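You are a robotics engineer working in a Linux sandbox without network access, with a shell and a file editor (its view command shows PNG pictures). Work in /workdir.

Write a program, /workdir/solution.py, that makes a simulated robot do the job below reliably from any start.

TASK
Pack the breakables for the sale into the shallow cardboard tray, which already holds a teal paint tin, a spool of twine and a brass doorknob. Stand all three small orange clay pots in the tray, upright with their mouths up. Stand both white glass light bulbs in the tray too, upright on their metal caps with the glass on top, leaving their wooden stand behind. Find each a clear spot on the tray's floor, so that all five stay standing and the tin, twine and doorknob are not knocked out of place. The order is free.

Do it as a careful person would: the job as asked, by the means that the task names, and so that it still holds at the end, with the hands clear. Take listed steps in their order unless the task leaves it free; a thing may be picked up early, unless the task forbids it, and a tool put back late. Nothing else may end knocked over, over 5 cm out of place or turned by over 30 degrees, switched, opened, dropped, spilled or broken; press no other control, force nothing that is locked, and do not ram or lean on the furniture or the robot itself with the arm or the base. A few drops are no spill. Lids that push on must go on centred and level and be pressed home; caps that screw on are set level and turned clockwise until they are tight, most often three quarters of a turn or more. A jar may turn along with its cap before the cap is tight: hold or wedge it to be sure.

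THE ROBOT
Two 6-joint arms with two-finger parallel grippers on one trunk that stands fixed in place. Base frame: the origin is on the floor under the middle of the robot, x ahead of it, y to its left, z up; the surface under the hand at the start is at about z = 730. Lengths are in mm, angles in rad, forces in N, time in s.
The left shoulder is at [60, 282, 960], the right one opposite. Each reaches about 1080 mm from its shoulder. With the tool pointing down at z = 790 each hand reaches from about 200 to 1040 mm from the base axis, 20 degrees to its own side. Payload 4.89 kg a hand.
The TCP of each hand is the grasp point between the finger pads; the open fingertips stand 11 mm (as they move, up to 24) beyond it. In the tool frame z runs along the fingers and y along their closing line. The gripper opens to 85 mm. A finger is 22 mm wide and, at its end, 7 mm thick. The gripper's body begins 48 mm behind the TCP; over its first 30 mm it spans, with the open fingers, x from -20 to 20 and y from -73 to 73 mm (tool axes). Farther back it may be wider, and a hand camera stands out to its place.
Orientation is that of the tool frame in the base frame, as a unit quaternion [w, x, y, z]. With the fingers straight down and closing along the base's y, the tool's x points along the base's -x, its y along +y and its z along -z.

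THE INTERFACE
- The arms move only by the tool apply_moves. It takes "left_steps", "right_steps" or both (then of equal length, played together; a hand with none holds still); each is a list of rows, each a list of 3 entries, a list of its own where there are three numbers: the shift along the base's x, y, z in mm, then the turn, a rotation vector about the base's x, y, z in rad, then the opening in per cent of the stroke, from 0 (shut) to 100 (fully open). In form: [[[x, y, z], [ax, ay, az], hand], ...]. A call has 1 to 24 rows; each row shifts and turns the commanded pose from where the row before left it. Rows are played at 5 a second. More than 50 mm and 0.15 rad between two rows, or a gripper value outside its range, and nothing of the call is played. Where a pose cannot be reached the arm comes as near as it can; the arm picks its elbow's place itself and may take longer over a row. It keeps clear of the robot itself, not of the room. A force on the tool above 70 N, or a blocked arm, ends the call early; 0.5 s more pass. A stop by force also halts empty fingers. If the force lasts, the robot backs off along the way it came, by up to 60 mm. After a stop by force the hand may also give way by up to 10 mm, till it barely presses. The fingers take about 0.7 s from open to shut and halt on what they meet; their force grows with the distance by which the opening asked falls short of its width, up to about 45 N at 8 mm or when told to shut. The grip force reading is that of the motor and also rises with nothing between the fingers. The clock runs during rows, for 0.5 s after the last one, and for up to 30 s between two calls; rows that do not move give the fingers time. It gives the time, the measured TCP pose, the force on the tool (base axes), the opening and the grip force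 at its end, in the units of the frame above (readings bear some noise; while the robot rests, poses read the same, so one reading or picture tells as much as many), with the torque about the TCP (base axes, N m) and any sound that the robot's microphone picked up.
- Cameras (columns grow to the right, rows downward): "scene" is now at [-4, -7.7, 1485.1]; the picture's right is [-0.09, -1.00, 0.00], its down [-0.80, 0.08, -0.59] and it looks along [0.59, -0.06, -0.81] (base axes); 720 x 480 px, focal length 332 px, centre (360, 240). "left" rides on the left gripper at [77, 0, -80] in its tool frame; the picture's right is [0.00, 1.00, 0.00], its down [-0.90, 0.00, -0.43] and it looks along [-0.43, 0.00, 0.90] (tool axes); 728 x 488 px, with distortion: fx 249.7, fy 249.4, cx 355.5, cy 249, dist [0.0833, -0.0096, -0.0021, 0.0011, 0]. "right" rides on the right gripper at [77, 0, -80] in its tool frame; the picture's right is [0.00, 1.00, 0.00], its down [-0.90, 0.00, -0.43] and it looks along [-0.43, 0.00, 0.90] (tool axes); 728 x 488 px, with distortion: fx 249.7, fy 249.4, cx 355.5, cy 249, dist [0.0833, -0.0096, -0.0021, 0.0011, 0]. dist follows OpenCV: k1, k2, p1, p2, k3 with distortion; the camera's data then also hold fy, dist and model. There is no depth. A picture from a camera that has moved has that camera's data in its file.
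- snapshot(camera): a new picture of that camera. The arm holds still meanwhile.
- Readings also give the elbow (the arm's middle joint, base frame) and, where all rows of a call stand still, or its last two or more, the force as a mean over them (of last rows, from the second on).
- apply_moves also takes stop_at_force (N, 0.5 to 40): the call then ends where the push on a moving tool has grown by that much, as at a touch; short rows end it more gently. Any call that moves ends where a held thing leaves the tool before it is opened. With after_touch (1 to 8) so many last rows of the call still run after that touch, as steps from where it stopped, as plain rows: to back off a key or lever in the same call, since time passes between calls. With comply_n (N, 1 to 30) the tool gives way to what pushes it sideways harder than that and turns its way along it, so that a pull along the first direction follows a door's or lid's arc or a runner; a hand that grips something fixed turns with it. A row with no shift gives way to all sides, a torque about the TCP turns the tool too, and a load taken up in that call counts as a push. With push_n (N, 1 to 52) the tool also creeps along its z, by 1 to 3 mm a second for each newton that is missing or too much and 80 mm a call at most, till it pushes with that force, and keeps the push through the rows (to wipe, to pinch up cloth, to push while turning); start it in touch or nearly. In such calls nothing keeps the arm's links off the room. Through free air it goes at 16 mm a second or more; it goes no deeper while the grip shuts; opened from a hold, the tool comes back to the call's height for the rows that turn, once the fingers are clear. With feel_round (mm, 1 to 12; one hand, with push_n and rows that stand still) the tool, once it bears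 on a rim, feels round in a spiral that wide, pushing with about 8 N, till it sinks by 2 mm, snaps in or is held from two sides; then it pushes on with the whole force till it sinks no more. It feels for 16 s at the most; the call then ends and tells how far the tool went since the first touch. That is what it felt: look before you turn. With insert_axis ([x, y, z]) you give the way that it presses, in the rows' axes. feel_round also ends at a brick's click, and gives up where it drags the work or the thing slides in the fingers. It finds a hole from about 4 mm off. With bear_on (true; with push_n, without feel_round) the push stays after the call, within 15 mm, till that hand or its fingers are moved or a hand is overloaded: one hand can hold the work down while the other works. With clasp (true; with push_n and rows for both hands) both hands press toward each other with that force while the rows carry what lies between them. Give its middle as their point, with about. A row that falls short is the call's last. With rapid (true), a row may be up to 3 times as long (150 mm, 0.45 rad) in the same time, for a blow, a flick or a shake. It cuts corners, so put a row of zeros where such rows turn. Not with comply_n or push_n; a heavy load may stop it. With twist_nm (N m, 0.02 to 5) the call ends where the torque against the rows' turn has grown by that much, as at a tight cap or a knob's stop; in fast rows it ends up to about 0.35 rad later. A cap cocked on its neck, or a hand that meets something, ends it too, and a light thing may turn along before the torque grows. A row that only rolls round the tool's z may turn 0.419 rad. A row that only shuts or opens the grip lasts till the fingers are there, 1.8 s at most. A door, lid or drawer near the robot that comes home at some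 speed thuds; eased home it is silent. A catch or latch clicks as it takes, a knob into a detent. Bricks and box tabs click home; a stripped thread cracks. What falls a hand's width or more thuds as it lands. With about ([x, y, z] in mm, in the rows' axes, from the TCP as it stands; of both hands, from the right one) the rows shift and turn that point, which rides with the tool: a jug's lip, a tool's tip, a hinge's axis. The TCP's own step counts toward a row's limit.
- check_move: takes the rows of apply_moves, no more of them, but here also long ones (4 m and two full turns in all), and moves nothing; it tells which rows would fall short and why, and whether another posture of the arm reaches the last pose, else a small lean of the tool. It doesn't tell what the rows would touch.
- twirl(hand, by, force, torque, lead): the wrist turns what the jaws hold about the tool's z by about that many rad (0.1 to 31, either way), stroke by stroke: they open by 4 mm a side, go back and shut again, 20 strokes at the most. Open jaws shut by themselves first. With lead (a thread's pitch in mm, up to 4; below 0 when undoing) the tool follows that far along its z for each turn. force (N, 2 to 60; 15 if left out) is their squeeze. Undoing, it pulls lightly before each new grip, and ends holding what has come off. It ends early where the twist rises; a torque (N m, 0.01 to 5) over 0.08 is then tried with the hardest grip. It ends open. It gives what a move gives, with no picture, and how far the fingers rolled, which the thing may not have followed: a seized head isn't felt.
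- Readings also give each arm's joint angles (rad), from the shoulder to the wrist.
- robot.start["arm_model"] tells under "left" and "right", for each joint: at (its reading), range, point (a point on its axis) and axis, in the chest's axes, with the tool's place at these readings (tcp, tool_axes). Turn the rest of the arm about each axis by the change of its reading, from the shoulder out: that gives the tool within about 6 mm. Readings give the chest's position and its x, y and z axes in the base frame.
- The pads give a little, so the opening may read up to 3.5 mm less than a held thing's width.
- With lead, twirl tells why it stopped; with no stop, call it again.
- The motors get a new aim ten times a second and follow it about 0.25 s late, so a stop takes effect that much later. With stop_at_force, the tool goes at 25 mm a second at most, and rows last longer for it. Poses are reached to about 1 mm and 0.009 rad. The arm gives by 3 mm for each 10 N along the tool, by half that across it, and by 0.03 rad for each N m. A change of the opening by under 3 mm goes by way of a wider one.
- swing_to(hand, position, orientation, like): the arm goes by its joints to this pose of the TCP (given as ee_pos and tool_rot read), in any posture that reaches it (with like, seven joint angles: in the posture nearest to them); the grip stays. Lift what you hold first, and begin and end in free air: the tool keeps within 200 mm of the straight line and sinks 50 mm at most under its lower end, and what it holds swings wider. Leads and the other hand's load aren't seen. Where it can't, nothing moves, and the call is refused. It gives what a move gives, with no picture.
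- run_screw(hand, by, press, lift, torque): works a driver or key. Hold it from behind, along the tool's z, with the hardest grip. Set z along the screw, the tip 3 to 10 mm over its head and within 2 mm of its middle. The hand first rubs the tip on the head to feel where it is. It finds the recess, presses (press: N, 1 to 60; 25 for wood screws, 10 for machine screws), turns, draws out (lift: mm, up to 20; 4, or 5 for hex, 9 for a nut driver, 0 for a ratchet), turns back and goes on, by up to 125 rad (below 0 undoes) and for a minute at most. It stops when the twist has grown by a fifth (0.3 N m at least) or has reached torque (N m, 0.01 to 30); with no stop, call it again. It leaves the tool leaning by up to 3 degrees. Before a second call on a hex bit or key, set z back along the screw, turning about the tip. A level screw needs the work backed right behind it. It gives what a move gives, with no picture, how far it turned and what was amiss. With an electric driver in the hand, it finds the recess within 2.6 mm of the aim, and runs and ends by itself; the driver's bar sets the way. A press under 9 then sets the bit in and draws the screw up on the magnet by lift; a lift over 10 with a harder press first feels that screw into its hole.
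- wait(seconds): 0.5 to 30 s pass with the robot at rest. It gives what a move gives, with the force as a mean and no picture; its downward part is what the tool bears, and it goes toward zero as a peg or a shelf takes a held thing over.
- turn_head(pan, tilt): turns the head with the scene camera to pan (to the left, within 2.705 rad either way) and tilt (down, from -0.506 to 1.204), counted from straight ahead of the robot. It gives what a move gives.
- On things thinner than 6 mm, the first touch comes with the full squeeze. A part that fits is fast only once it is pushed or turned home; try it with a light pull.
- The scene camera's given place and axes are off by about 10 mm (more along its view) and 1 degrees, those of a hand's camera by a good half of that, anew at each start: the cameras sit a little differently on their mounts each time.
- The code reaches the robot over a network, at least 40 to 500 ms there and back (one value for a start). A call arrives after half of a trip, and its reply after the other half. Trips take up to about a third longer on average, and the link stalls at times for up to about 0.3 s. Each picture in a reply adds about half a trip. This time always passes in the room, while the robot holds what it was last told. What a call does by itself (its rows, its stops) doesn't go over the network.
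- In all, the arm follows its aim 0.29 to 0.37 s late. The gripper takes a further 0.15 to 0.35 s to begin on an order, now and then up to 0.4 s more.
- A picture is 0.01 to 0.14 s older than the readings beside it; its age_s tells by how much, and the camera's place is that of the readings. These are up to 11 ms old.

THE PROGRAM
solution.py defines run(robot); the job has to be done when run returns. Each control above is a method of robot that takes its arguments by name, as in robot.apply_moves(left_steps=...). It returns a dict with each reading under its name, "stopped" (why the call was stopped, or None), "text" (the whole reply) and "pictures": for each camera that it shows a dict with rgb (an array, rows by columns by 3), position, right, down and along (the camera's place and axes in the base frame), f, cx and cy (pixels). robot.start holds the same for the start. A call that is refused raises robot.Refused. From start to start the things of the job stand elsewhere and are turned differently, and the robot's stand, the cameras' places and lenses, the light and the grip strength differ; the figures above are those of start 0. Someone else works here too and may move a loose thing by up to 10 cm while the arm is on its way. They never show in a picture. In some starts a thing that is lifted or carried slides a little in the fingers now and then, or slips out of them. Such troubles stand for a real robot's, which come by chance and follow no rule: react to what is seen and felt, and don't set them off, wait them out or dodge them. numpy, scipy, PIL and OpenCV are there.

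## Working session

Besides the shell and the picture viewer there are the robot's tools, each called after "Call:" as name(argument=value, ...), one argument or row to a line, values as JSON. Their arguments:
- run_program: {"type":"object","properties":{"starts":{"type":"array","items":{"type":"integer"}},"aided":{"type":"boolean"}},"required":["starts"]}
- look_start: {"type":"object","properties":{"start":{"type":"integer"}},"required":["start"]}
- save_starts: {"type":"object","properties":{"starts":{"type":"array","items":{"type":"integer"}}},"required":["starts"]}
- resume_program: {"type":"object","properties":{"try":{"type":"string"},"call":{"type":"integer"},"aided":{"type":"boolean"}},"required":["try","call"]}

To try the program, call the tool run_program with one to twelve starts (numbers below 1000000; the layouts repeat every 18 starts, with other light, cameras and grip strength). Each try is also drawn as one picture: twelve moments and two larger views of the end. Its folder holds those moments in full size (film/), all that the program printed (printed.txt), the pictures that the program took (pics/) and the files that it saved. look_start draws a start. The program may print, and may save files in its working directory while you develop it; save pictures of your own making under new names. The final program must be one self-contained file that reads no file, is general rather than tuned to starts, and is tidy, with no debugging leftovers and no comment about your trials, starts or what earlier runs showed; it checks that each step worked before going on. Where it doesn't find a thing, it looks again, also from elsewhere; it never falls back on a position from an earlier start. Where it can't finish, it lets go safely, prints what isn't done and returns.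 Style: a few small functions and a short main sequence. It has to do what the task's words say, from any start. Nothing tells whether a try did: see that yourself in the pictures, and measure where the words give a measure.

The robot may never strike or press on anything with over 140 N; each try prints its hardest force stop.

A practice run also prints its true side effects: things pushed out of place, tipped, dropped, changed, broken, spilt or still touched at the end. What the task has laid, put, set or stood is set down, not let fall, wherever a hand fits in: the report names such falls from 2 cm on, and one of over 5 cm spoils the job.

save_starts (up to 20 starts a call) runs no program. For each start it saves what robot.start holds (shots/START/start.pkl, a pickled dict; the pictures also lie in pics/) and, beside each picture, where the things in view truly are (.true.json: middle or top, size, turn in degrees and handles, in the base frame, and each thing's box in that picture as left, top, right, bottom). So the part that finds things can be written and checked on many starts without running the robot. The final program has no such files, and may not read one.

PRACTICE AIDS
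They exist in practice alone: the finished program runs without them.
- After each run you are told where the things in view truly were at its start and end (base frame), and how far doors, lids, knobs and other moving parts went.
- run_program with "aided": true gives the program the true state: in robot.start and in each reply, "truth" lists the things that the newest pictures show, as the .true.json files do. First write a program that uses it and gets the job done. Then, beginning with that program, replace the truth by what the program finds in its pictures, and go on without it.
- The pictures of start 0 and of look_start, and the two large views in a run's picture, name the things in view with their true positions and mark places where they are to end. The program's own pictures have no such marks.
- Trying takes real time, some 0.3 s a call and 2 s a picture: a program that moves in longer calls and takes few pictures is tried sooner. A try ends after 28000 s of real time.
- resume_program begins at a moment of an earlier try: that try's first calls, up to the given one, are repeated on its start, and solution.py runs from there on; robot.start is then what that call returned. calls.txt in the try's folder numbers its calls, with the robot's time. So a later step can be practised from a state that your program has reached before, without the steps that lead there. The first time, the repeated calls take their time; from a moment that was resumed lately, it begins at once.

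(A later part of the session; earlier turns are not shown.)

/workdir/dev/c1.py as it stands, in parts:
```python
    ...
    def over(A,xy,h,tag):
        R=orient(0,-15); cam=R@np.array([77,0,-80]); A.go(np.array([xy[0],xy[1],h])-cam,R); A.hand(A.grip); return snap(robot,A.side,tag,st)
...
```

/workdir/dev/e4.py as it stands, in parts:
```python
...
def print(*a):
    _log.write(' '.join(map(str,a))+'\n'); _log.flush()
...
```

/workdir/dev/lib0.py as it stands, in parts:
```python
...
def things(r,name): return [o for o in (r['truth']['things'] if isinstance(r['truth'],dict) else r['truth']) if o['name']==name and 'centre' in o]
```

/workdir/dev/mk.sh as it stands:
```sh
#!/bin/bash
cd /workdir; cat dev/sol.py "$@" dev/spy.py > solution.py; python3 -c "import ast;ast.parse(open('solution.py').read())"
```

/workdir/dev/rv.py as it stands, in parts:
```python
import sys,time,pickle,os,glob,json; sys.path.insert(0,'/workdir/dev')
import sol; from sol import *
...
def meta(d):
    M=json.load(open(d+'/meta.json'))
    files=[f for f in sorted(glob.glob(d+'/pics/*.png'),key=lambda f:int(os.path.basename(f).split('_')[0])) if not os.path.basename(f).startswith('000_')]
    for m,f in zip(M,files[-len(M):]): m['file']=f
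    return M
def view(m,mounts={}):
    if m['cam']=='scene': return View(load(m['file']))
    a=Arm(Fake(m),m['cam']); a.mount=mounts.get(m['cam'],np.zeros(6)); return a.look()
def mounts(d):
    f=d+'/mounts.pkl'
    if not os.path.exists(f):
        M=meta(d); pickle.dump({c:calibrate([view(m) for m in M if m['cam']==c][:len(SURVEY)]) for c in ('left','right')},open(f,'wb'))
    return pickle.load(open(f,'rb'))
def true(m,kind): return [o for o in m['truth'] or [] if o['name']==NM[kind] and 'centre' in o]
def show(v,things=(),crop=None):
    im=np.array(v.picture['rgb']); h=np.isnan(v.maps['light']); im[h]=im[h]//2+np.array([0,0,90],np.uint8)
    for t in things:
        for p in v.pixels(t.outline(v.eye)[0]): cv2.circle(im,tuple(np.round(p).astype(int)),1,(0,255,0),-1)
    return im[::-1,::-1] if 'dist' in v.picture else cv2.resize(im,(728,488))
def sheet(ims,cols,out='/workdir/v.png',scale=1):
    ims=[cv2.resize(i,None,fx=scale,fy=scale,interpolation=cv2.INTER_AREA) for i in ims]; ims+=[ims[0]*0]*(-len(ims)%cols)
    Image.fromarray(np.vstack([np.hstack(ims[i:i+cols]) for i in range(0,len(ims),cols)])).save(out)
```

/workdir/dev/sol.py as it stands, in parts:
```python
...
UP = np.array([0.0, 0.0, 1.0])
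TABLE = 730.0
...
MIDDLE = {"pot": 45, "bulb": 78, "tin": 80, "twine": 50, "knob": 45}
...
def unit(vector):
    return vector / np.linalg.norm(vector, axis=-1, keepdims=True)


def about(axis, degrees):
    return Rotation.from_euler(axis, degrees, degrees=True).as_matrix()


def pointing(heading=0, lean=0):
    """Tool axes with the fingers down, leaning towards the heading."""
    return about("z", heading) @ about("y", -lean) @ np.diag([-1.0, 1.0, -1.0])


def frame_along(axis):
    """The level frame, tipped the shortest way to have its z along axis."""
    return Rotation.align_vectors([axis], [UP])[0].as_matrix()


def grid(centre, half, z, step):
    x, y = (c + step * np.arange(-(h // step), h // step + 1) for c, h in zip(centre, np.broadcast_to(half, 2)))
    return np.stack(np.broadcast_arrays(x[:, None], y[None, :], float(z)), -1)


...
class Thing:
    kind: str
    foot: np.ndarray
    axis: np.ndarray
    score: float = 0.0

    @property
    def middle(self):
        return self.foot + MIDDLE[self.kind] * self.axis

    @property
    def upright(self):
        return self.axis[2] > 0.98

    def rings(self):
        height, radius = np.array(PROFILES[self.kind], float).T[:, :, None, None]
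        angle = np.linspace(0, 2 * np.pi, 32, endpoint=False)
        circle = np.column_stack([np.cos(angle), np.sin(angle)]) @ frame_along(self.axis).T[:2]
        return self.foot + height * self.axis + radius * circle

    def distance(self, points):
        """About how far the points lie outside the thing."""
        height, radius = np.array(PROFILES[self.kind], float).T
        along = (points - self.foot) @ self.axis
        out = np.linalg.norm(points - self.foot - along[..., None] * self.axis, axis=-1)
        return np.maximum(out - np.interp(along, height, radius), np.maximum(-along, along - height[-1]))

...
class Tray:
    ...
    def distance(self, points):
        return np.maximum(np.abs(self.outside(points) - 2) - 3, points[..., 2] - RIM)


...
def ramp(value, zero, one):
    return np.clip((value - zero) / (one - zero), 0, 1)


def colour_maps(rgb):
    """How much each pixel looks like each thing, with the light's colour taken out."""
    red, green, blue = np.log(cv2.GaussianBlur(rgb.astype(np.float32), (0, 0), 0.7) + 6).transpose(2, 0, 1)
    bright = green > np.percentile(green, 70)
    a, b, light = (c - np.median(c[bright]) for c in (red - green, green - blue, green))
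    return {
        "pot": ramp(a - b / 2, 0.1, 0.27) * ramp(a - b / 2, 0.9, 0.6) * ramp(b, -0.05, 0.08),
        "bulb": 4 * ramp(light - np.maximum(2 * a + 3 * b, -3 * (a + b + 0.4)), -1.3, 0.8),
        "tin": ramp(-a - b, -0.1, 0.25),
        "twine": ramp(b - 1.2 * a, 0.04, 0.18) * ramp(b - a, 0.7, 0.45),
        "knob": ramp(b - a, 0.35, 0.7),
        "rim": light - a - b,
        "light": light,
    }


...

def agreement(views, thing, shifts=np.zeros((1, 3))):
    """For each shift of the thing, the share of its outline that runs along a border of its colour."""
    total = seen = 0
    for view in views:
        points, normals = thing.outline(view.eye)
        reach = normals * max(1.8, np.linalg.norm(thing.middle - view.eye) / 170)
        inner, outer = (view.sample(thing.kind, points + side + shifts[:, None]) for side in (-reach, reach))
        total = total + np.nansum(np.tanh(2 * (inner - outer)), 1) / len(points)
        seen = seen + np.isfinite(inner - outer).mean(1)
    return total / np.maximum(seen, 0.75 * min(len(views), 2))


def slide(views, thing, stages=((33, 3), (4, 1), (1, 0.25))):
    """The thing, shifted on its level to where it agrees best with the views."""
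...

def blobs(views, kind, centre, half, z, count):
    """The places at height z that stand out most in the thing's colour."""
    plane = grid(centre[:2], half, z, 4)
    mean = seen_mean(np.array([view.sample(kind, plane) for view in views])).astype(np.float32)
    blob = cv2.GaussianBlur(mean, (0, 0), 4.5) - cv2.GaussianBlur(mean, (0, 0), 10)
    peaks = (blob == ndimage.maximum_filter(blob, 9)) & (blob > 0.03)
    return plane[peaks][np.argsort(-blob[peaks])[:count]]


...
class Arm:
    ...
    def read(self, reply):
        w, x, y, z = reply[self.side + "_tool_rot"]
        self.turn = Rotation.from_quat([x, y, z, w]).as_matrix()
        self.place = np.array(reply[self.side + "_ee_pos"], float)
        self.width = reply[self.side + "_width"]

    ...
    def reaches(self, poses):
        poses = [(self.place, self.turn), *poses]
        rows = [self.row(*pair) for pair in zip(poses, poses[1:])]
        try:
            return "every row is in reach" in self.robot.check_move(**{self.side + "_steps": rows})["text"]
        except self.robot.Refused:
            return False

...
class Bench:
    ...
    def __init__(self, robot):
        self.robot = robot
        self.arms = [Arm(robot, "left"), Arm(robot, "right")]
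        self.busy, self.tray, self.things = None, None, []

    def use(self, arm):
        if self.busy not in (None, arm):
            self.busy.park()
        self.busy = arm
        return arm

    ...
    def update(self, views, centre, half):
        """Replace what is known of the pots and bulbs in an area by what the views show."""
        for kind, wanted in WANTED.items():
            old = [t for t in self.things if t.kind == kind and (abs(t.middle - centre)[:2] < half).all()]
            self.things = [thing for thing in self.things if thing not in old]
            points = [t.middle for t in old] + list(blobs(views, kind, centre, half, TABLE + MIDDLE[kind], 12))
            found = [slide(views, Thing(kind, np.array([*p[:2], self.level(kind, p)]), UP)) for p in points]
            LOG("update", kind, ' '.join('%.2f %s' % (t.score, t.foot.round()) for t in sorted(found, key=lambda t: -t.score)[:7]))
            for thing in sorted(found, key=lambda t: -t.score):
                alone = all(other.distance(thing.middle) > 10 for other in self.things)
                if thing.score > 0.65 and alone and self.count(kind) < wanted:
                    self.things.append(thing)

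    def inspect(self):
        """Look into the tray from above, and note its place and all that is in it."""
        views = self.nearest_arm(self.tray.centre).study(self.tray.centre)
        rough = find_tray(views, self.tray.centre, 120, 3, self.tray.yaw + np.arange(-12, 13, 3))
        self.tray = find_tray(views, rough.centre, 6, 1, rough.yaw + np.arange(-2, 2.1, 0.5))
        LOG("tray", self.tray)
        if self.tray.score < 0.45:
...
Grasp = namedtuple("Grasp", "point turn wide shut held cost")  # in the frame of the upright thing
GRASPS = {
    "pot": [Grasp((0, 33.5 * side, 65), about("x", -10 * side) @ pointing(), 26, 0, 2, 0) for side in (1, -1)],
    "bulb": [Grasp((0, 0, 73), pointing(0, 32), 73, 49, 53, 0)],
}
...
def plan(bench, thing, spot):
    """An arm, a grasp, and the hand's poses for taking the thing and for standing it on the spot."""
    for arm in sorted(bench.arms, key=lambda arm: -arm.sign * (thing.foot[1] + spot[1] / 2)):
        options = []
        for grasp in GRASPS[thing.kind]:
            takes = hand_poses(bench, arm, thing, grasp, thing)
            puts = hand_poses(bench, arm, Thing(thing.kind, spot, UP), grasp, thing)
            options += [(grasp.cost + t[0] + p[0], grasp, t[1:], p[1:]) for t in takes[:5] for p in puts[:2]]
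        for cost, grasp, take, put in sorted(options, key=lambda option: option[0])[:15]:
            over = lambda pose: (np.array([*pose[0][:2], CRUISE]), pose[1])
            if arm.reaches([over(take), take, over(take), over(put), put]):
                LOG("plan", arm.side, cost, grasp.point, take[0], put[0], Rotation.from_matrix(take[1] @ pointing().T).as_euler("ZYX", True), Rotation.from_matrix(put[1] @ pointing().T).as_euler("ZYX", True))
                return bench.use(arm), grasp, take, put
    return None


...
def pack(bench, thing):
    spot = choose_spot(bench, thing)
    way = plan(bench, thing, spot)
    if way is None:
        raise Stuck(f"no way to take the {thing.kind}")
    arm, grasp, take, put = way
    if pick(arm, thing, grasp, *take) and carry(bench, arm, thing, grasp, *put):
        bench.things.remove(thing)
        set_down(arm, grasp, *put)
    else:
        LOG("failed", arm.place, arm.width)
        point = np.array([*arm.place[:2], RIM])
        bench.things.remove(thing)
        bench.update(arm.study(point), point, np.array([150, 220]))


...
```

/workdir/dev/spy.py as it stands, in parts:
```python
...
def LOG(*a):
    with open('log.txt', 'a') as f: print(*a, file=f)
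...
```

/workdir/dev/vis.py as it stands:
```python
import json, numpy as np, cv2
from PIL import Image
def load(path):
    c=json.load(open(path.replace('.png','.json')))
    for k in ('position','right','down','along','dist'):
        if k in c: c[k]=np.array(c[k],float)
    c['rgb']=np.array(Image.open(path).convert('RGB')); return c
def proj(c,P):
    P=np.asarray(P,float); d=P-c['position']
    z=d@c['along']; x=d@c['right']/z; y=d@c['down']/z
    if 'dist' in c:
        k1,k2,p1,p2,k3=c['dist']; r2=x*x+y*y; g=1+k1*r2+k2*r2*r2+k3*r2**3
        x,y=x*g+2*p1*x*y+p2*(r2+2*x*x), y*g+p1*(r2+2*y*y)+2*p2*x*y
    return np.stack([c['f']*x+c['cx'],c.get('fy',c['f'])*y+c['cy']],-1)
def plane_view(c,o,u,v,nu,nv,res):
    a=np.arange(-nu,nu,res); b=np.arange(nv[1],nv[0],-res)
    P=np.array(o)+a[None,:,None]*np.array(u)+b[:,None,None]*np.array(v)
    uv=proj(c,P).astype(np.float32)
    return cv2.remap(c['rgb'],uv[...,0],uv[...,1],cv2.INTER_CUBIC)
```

```bash
cd /workdir; cat > dev/l.sh <<'E'
#!/bin/bash
# short log
grep -v ' snap ' $1/log.txt | grep -v '^Thing\|^mount\|^rough' | awk '!/^  #[0-9]+ t/ || /STOP/' | sed 's/Tray(centre=array//; s/np.float64//g; s/|.*//' | cut -c1-${2:-170}
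E
chmod +x dev/l.sh; dev/l.sh runs/010_start20 130
```

```text
update pot 0.96 [424. 424. 730.] 0.96 [453. 244. 730.] 0.95 [ 531. -556.  730.] 0.95 [ 531. -556.  730.] 0.15 [ 628. -540.  730.] 
update bulb 0.52 [ 566. -222.  734.] 0.39 [ 342. -160.  738.] 0.38 [ 821. -383.  738.] 0.36 [ 325. -614.  738.] 0.35 [606. -57. 73
tray ([ 475., -101.,  785.]), yaw=(0.0), score=(0.6936305008587289))
update pot 0.08 [ 637. -348.  730.]
update bulb 0.50 [616.  29. 738.] 0.45 [406. 147. 738.] 0.42 [ 552. -236.  734.] 0.41 [ 342. -186.  738.] 0.41 [ 476. -335.  738.]
update pot 0.14 [905. 253. 730.]
update bulb 0.95 [900.  20. 738.] 0.95 [899. -60. 738.] 0.46 [ 974. -217.  738.] 0.36 [731.  13. 738.] 0.35 [ 786. -161.  738.] 0.
layout [-13. -59.  62. 105.  62.   6. -36. 122. -62.  27.] 15.017745029571643
plan right -18.666666666666668 (0, 33.5, 65) [ 531.   -522.75  795.  ] [ 462.4  -126.77  799.  ] [  0.   0. -10.] [  0.   0. -10.]
confirm 0.10225733395280509 [-12.5   7.    0. ]
failed [ 531.6 -510.9  851.2] 25.0
update pot 0.96 [ 545. -620.  730.] 0.10 [ 594. -509.  730.] 0.09 [ 593. -373.  730.] 0.09 [ 595. -415.  730.]
update bulb 0.39 [ 676. -584.  738.] 0.39 [ 611. -598.  738.] 0.39 [ 676. -712.  738.] 0.38 [ 491. -389.  738.] 0.36 [ 387. -619. 
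tray ([ 475., -101.,  785.]), yaw=(0.0), score=(0.7068041830689971))
update pot 0.10 [ 635. -341.  730.]
update bulb 0.45 [610.  30. 738.] 0.40 [404. 148. 738.] 0.40 [ 526. -232.  734.] 0.39 [324.  39. 738.] 0.39 [ 324. -310.  738.] 0.
layout [-62.  26. -13. -59.  62.   6. -36. 122.  62. 105.] 15.062320164654935
plan right -18.666666666666668 (0, 33.5, 65) [ 544.6 -586.9  795. ] [ 462.37 -126.99  799.  ] [  0.   0. -10.] [  0.   0. -10.]
confirm 0.9637196189478824 [0.  0.5 0. ]
  #77 t95.4 right [462.2, -127.7, 800.9] w 5.7 F [0.4, 0.7, -1.4] g 41.4 STOP stopped in row 7 (right hand): the force on the tool
down [-0.17 -0.71  1.9 ] 5.7
tray ([ 475., -101.,  785.]), yaw=(0.0), score=(0.7064504016335977))
update pot 0.87 [ 462. -162.  734.] 0.09 [ 638. -358.  730.]
update bulb 0.44 [610.  29. 738.] 0.41 [ 526. -232.  734.] 0.41 [404. 148. 738.] 0.40 [325.  38. 738.] 0.40 [ 340. -234.  738.] 0.
layout [-36. 122.  62. 103.  62.   4. -62.  26.] 15.356156159726325
  #89 check left hand would fall short: row 4, 5 (row 4: the arm would meet the other arm; short by 82.0 mm and 0.0 rad; another p
  #90 check left hand would fall short: row 4, 5 (row 4: the arm would meet the other arm; short by 83.0 mm and 0.07 rad; another 
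  #91 check left hand would fall short: row 4, 5 (row 4: the arm would meet the other arm; short by 84.0 mm and 0.07 rad; another 
  #92 check left hand would fall short: row 4, 5 (row 4: the arm would meet the other arm; short by 79.0 mm and 0.052 rad; another
  #93 check left hand would fall short: row 4, 5 (row 4: the arm would meet the other arm; short by 85.0 mm and 0.0 rad; another p
  #94 check left hand would fall short: row 4, 5 (row 4: the arm would meet the other arm; short by 82.0 mm and 0.122 rad; another
  #95 check left hand would fall short: row 4, 5 (row 4: the arm would meet the other arm; short by 85.0 mm and 0.122 rad; another
  #96 check left hand would fall short: row 4, 5 (row 4: the arm would meet the other arm; short by 75.0 mm and 0.122 rad; another
  #97 check left hand would fall short: row 4, 5 (row 4: the arm would meet the other arm; short by 86.0 mm and 0.07 rad; another 
  #98 check left hand would fall short: row 4, 5 (row 4: the arm would meet the other arm; short by 81.0 mm and 0.192 rad; another
plan left -15.283265796627578 (0, 33.5, 65) [453.   277.25 795.  ] [410.02  37.39 799.  ] [  0.   0. -10.] [ 60.   0. -10.]
confirm 0.9524803842817035 [0.  0.5 0. ]
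  #114 t132.7 left [409.8, 36.4, 799.5] w 3.4 F [0.0, 0.4, 0.4] g 39.1 STOP stopped in row 6 (left hand): the force on the tool ch
down [-0.22 -0.99  0.5 ] 3.4
tray ([ 476., -101.,  785.]), yaw=(0.0), score=(0.848813203248662))
update pot 0.90 [ 463. -163.  734.] 0.90 [ 463. -163.  734.] 0.80 [440.  19. 734.] 0.80 [440.  19. 734.]
update bulb 0.48 [611.  31. 738.] 0.40 [343. -67. 738.] 0.40 [ 528. -235.  734.] 0.37 [ 633. -212.  738.] 0.37 [ 633. -212.  738.]
layout [ 62.   3. -62.  25.  62. 105.] 15.102614044152382
plan left -17.844139625019345 (0, -33.5, 65) [424.5 390.  795. ] [ 402.64 -107.89  799.  ] [ 0.  0. 10.] [-20.   0.  10.]
confirm 0.9634090222810444 [-1.  0.  0.]
  #139 t170.1 left [403.5, -107.7, 801.4] w 6.9 F [0.2, -0.4, -1.1] g 42.8 STOP stopped in row 6 (left hand): the force on the too
down [0.86 0.19 2.4 ] 6.9
tray ([ 476., -101.,  785.]), yaw=(0.0), score=(0.8579890287481973))
update pot 0.87 [ 462. -162.  734.] 0.87 [ 462. -162.  734.] 0.83 [414. -76. 734.] 0.77 [440.  19. 734.] 0.77 [440.  20. 734.] 0.7
update bulb 0.49 [612.  30. 738.] 0.44 [341. -66. 738.] 0.42 [ 528. -234.  734.] 0.37 [ 472. -330.  738.] 0.37 [ 325. -338.  738.]
layout [ 62. 103.  62.   4.] 15.272903076434503
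plan left -16.422560052226963 (0, 0, 73) [899.5   20.25 811.  ] [537.73   1.8  807.  ] [-40. -32.   0.] [  0. -32.   0.]
confirm 0.7569364905357361 [-0.5  0.5  0. ]
  #165 t208.2 left [537.9, 2.8, 807.2] w 57.7 F [0.9, 0.0, 0.5] g 37.3 STOP stopped in row 9 (left hand): the force on the tool ch
down [0.17 1.   0.2 ] 57.7
tray ([ 476., -101.,  785.]), yaw=(0.0), score=(0.8612445911344879))
update pot 0.86 [ 462. -163.  734.] 0.86 [ 463. -162.  734.] 0.83 [414. -76. 734.] 0.83 [414. -76. 734.] 0.75 [440.  19. 734.] 0.7
update bulb 1.00 [539.   2. 734.] 0.47 [612.  30. 738.] 0.44 [341. -66. 738.] 0.40 [ 528. -235.  734.] 0.39 [ 341. -254.  738.] 0.
layout [58. 12.] 18.84388255722991
  #177 check right hand would fall short: row 1, 2, 3, 4, 5 (row 1: the arm would meet the other arm; short by 266.0 mm and 0.297 
  #178 check right hand would fall short: row 1, 2, 3, 4, 5 (row 1: the arm would meet the other arm; short by 266.0 mm and 0.297 
  #179 check right hand would fall short: row 1, 2, 3, 4, 5 (row 1: the arm would meet the other arm; short by 272.0 mm and 0.262 
  #180 check right hand would fall short: row 1, 2, 3, 4, 5 (row 1: the arm would meet the other arm; short by 272.0 mm and 0.262 
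  #181 check right hand would fall short: row 1, 2, 3, 4, 5 (row 1: the arm would meet the other arm; short by 257.0 mm and 0.332 
  #182 check right hand would fall short: row 1, 2, 3, 4, 5 (row 1: the arm would meet the other arm; short by 257.0 mm and 0.332 
  #183 check right hand would fall short: row 1, 2, 3, 4, 5 (row 1: the arm would meet the other arm; short by 279.0 mm and 0.262 
  #184 check right hand would fall short: row 1, 2, 3, 4, 5 (row 1: the arm would meet the other arm; short by 279.0 mm and 0.262 
  #185 check right hand would fall short: row 1, 2, 3, 4, 5 (row 1: the arm would meet the other arm; short by 245.0 mm and 0.367 
  #186 check right hand would fall short: row 1, 2, 3, 4, 5 (row 1: the arm would meet the other arm; short by 245.0 mm and 0.367 
plan left -17.6134332585898 (0, 0, 73) [898.75 -60.   811.  ] [534.16 -88.98 807.  ] [-20. -32.   0.] [  0. -32.   0.]
confirm 0.8113821744918823 [-1.   0.5  0. ]
  #200 t245.4 left [533.4, -89.0, 806.6] w 57.2 F [-0.7, 0.4, 1.0] g 40.7 STOP stopped in row 8 (left hand): the force on the tool
down [-0.76 -0.02 -0.4 ] 57.2
tray ([ 476., -101.,  785.]), yaw=(0.0), score=(0.861057970853566))
update pot 0.83 [ 463. -162.  734.] 0.82 [ 463. -162.  734.] 0.80 [415. -76. 734.] 0.80 [414. -76. 734.] 0.72 [440.  19. 734.] 0.7
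update bulb 1.00 [536. -92. 734.] 1.00 [539.   2. 734.] 1.00 [539.   2. 734.] 0.50 [612.  30. 738.] 0.43 [342. -66. 738.] 0.42 [ 5
```

View /workdir/runs/010_start20/film.png

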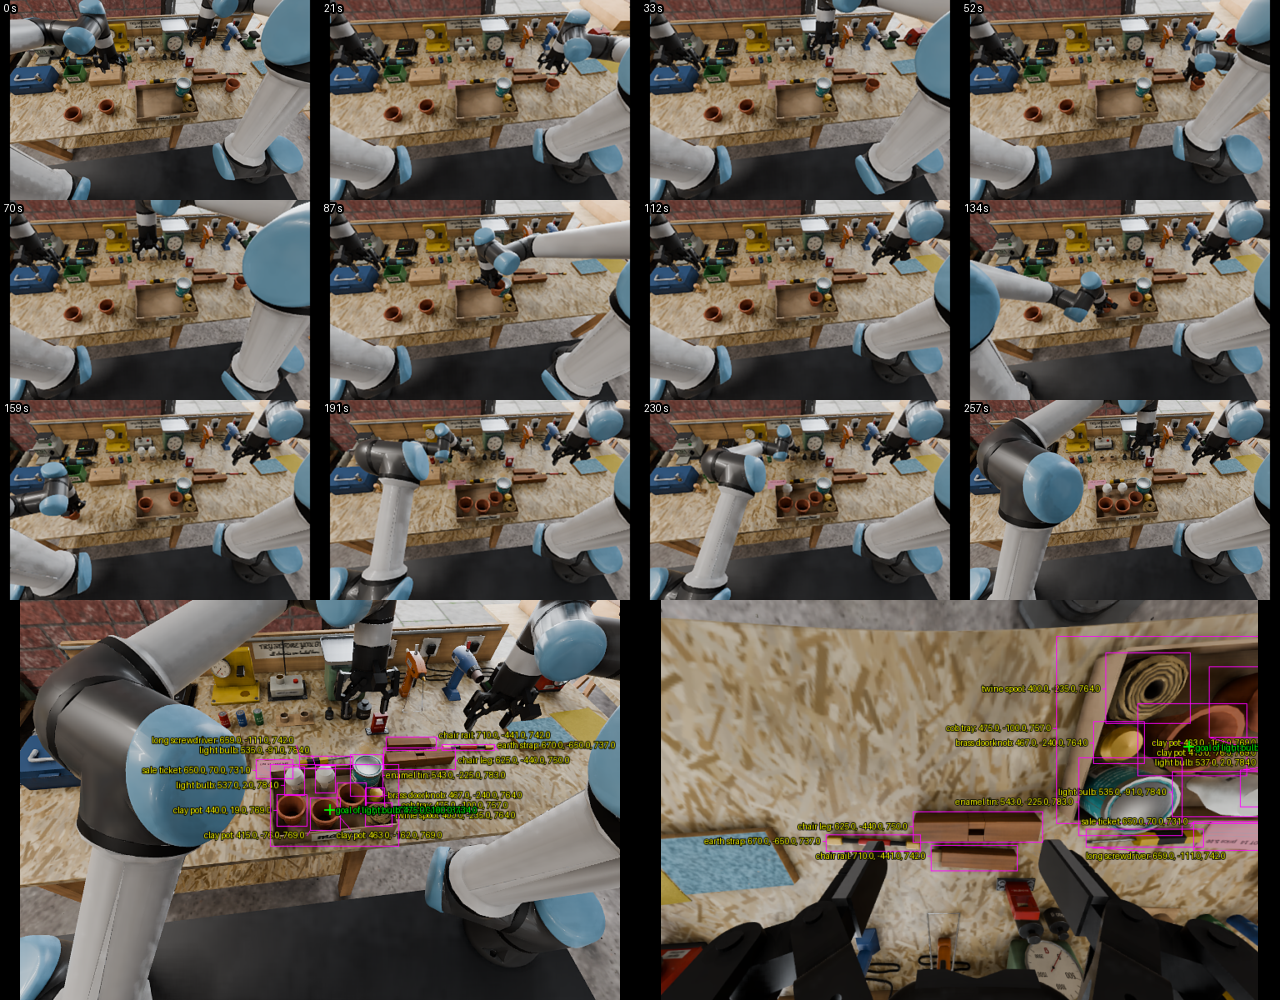

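```bash
cd /workdir; python3 - <<'E'
import sys; sys.path.insert(0,'/workdir/dev')
from rv import *
d='/workdir/runs/010_start20'; M=meta(d); mo=mounts(d)
print([(i,m['n']) for i,m in enumerate(M)])
V=[view(M[i],mo) for i in (-1,-2)]
ims=[]
for v in V:
    ims+= [show(v)[200:488,150:582], np.repeat(np.nan_to_num(v.maps['pot'])[::-1,::-1,None]*255,3,2).astype(np.uint8)[200:488,150:582]]
held=[i for i,m in enumerate(M) if m['cam']!='scene' and m['read'][m['cam']+'_width']<60 and not 20<m['read'][m['cam']+'_width']<30]
ims+=[show(view(M[i],mo))[100:388+100,100:682][::1][:384,:576] for i in held[:4]]
ims=[cv2.resize(i,(432,288)) for i in ims]
sheet(ims,4)
E
```

```text
[(0, 4), (1, 8), (2, 12), (3, 16), (4, 20), (5, 24), (6, 25), (7, 29), (8, 33), (9, 37), (10, 41), (11, 46), (12, 51), (13, 55), (14, 59), (15, 63), (16, 68), (17, 75), (18, 84), (19, 88), (20, 105), (21, 112), (22, 121), (23, 125), (24, 130), (25, 137), (26, 146), (27, 150), (28, 155), (29, 162), (30, 172), (31, 176), (32, 191), (33, 198), (34, 207), (35, 211)]
```

View /workdir/v.png

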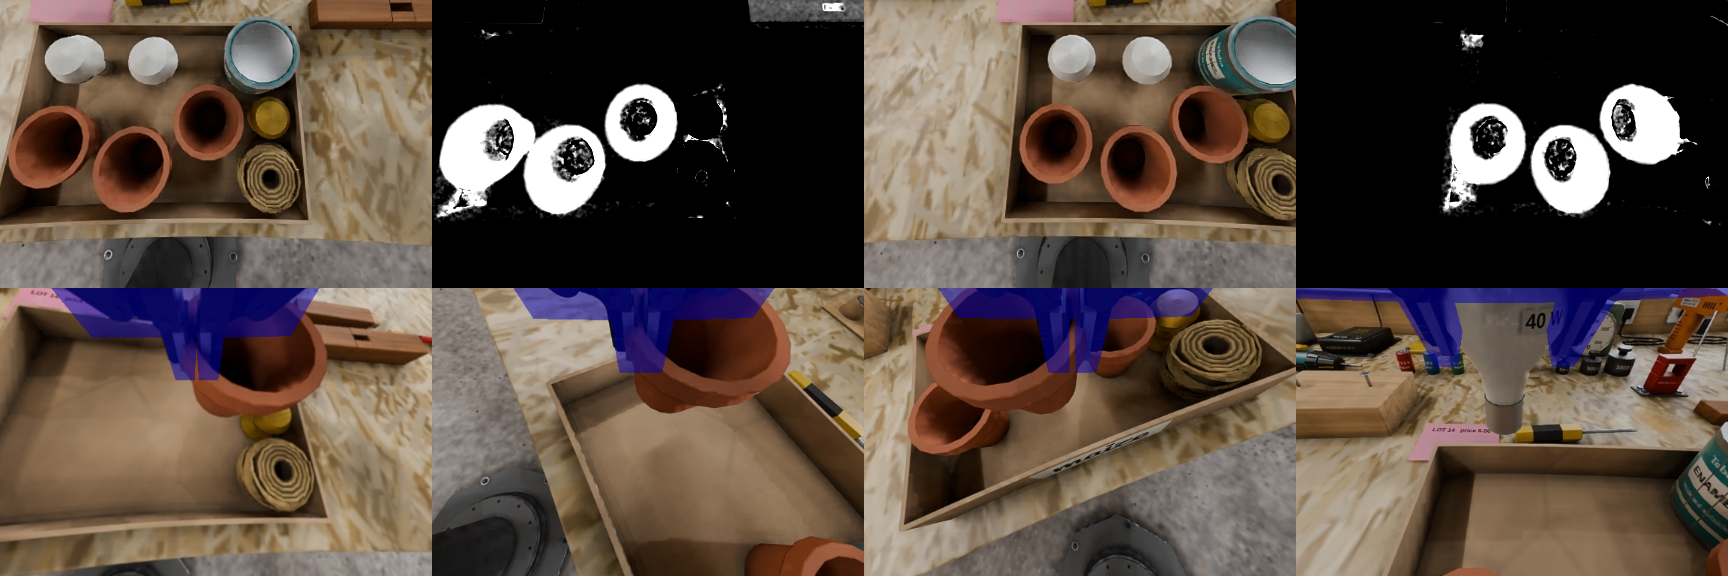

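```bash
cd /workdir; python3 - <<'E'
s=open('dev/sol.py').read()
s=s.replace("""def agreement(views, thing, shifts=np.zeros((1, 3))):""","""def agreement(views, thing, shifts=np.zeros((1, 3)), blur=1.8):""")
s=s.replace("normals * max(1.8, np","normals * max(blur, np")
s=s.replace("""def blobs(views""","""def polish(views, thing):
    \"\"\"The thing, shifted and tipped freely to where it agrees best with the views.\"\"\"
    def moved(change):
        axis = unit(frame_along(thing.axis) @ [*change[3:] / 50, 1])
        return Thing(thing.kind, thing.middle + change[:3] - MIDDLE[thing.kind] * axis, axis)

    change = np.zeros(5)
    for blur in (5, 1.8):
        simplex = change + 1.5 * blur * np.eye(6, 5)
        best = optimize.minimize(lambda c: -agreement(views, moved(c), blur=blur)[0], change, method="Nelder-Mead",
                                 options={"initial_simplex": simplex, "xatol": 0.3, "fatol": 0.002})
        change = best.x
    return replace(moved(change), score=-best.fun)


def tumbled(views, kind, point):
    \"\"\"The best fit near point of a thing that may lie, lean or stand in any way.\"\"\"
    shifts = np.vstack([grid((0, 0), 20, z, 5).reshape(-1, 3) for z in range(0, 61, 12)])
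    tries = []
    for tilt, count in ((0, 1), (28, 8), (55, 14), (80, 18), (180, 1)):
        for heading in np.arange(count) * 360 / count:
            axis = about("z", heading) @ about("y", tilt) @ UP
            thing = Thing(kind, point - MIDDLE[kind] * axis, axis)
            thing.foot += (TABLE + 2 - thing.lowest) * UP
            scores = agreement(views, thing, shifts, blur=5)
            tries.append(replace(thing, foot=thing.foot + shifts[scores.argmax()], score=scores.max()))
    tries.sort(key=lambda thing: -thing.score)
    return max((polish(views, thing) for thing in tries[:3]), key=lambda thing: thing.score)


def blobs(views""")
s=s.replace("""    def rings(self):""","""    @property
    def lowest(self):
        return min(self.rings()[..., 2].min(), self.foot[2])

    def rings(self):""")
s=s.replace("""            for thing in sorted(found, key=lambda t: -t.score):
                alone = all(other.distance(thing.middle) > 10 for other in self.things)
                if thing.score > 0.65 and alone and self.count(kind) < wanted:
                    self.things.append(thing)
""","""            for thing in sorted(found, key=lambda t: -t.score):
                alone = all(other.distance(thing.middle) > 10 for other in self.things)
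                if thing.score > 0.65 and alone and self.count(kind) < wanted:
                    self.things.append(thing)
            for point in points[:len(old) + 3] * (kind == self.lost):
                if self.count(kind) < wanted and all(other.distance(point) > 0 for other in self.things):
                    thing = tumbled(views, kind, point)
                    LOG("tumbled", kind, thing.score, thing.foot + 35.5 * thing.axis, np.degrees(np.arccos(thing.axis[2])), thing.axis, thing.lowest)
                    if thing.score > 0.65 and all(other.distance(thing.middle) > 10 for other in self.things):
                        self.things.append(thing)
""")
s=s.replace("self.busy, self.tray, self.things = None, None, []","self.busy, self.tray, self.things, self.lost = None, None, [], None")
s=s.replace("""    arm, grasp, take, put = way
""","""    arm, grasp, take, put = way
    bench.lost = thing.kind
""")
s=s.replace("""            if arm.reaches([over(take)""","""            if bench.use(arm).reaches([over(take)""")
s=s.replace("return bench.use(arm), grasp, take, put","return arm, grasp, take, put")
s=s.replace("""26, 0, 2, 0) for side in (1, -1)],""","""26, 0, 2, 0) for side in (1, -1)]
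    + [Grasp((0, 0, 63), pointing(0, lean), 85, 62, 68, 12) for lean in (35, 48)],""")
s=s.replace("(0, 33.5 * side, 65)","(0, 34.5 * side, 65)")
s=s.replace("""    "bulb": [Grasp((0, 0, 73), pointing(0, 32), 73, 49, 53, 0)],""","""    "bulb": [Grasp((0, 0, 73), pointing(0, lean), 73, 49, 53, abs(lean - 32)) for lean in (32, 40)],""")
s=s.replace("""    "pot": ramp(a - b / 2, 0.1, 0.27) *""","""    "pot": ramp(a - b / 2, 0.12, 0.29) *""")
open('dev/sol.py','w').write(s)
E
dev/mk.sh; python3 - <<'E'
import sys; sys.path.insert(0,'/workdir/dev')
from rv import *
d='/workdir/runs/010_start20'; M=meta(d); mo=mounts(d)
V=[view(M[i],mo) for i in (-1,-2)]
for k in ('pot','bulb'):
  for o in true(M[-1],k):
    t0=time.time(); p=np.array(o['centre'])+[8,-5,10]; t=tumbled(V,k,p); u=slide(V,Thing(k,np.r_[p[:2],734],UP))
    print(o['centre'],'up %.2f'%u.score,t,'%.1fs'%(time.time()-t0))
E
```

```text
[463.0, -162.0, 769.0] up 0.87 Thing(kind='pot', foot=array([ 454.87, -159.48,  736.73]), axis=array([ 0.13, -0.04,  0.99]), score=np.float64(0.9037961959838867)) 0.7s
[440.0, 19.0, 769.0] up 0.77 Thing(kind='pot', foot=array([440.21,  16.92, 737.66]), axis=array([0.01, 0.02, 1.  ]), score=np.float64(0.8142873644828796)) 0.8s
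[415.0, -76.0, 769.0] up 0.86 Thing(kind='pot', foot=array([408.73, -73.6 , 736.2 ]), axis=array([ 0.1 , -0.04,  0.99]), score=np.float64(0.8661105632781982)) 0.8s
[537.0, 2.0, 784.0] up 1.00 Thing(kind='bulb', foot=array([525.18,  31.12, 743.72]), axis=array([ 0.17, -0.37,  0.91]), score=np.float64(0.9906049966812134)) 0.8s
[535.0, -91.0, 784.0] up 1.00 Thing(kind='bulb', foot=array([533.17, -93.16, 891.08]), axis=array([ 0.03,  0.02, -1.  ]), score=np.float64(0.9998213648796082)) 0.8s
```

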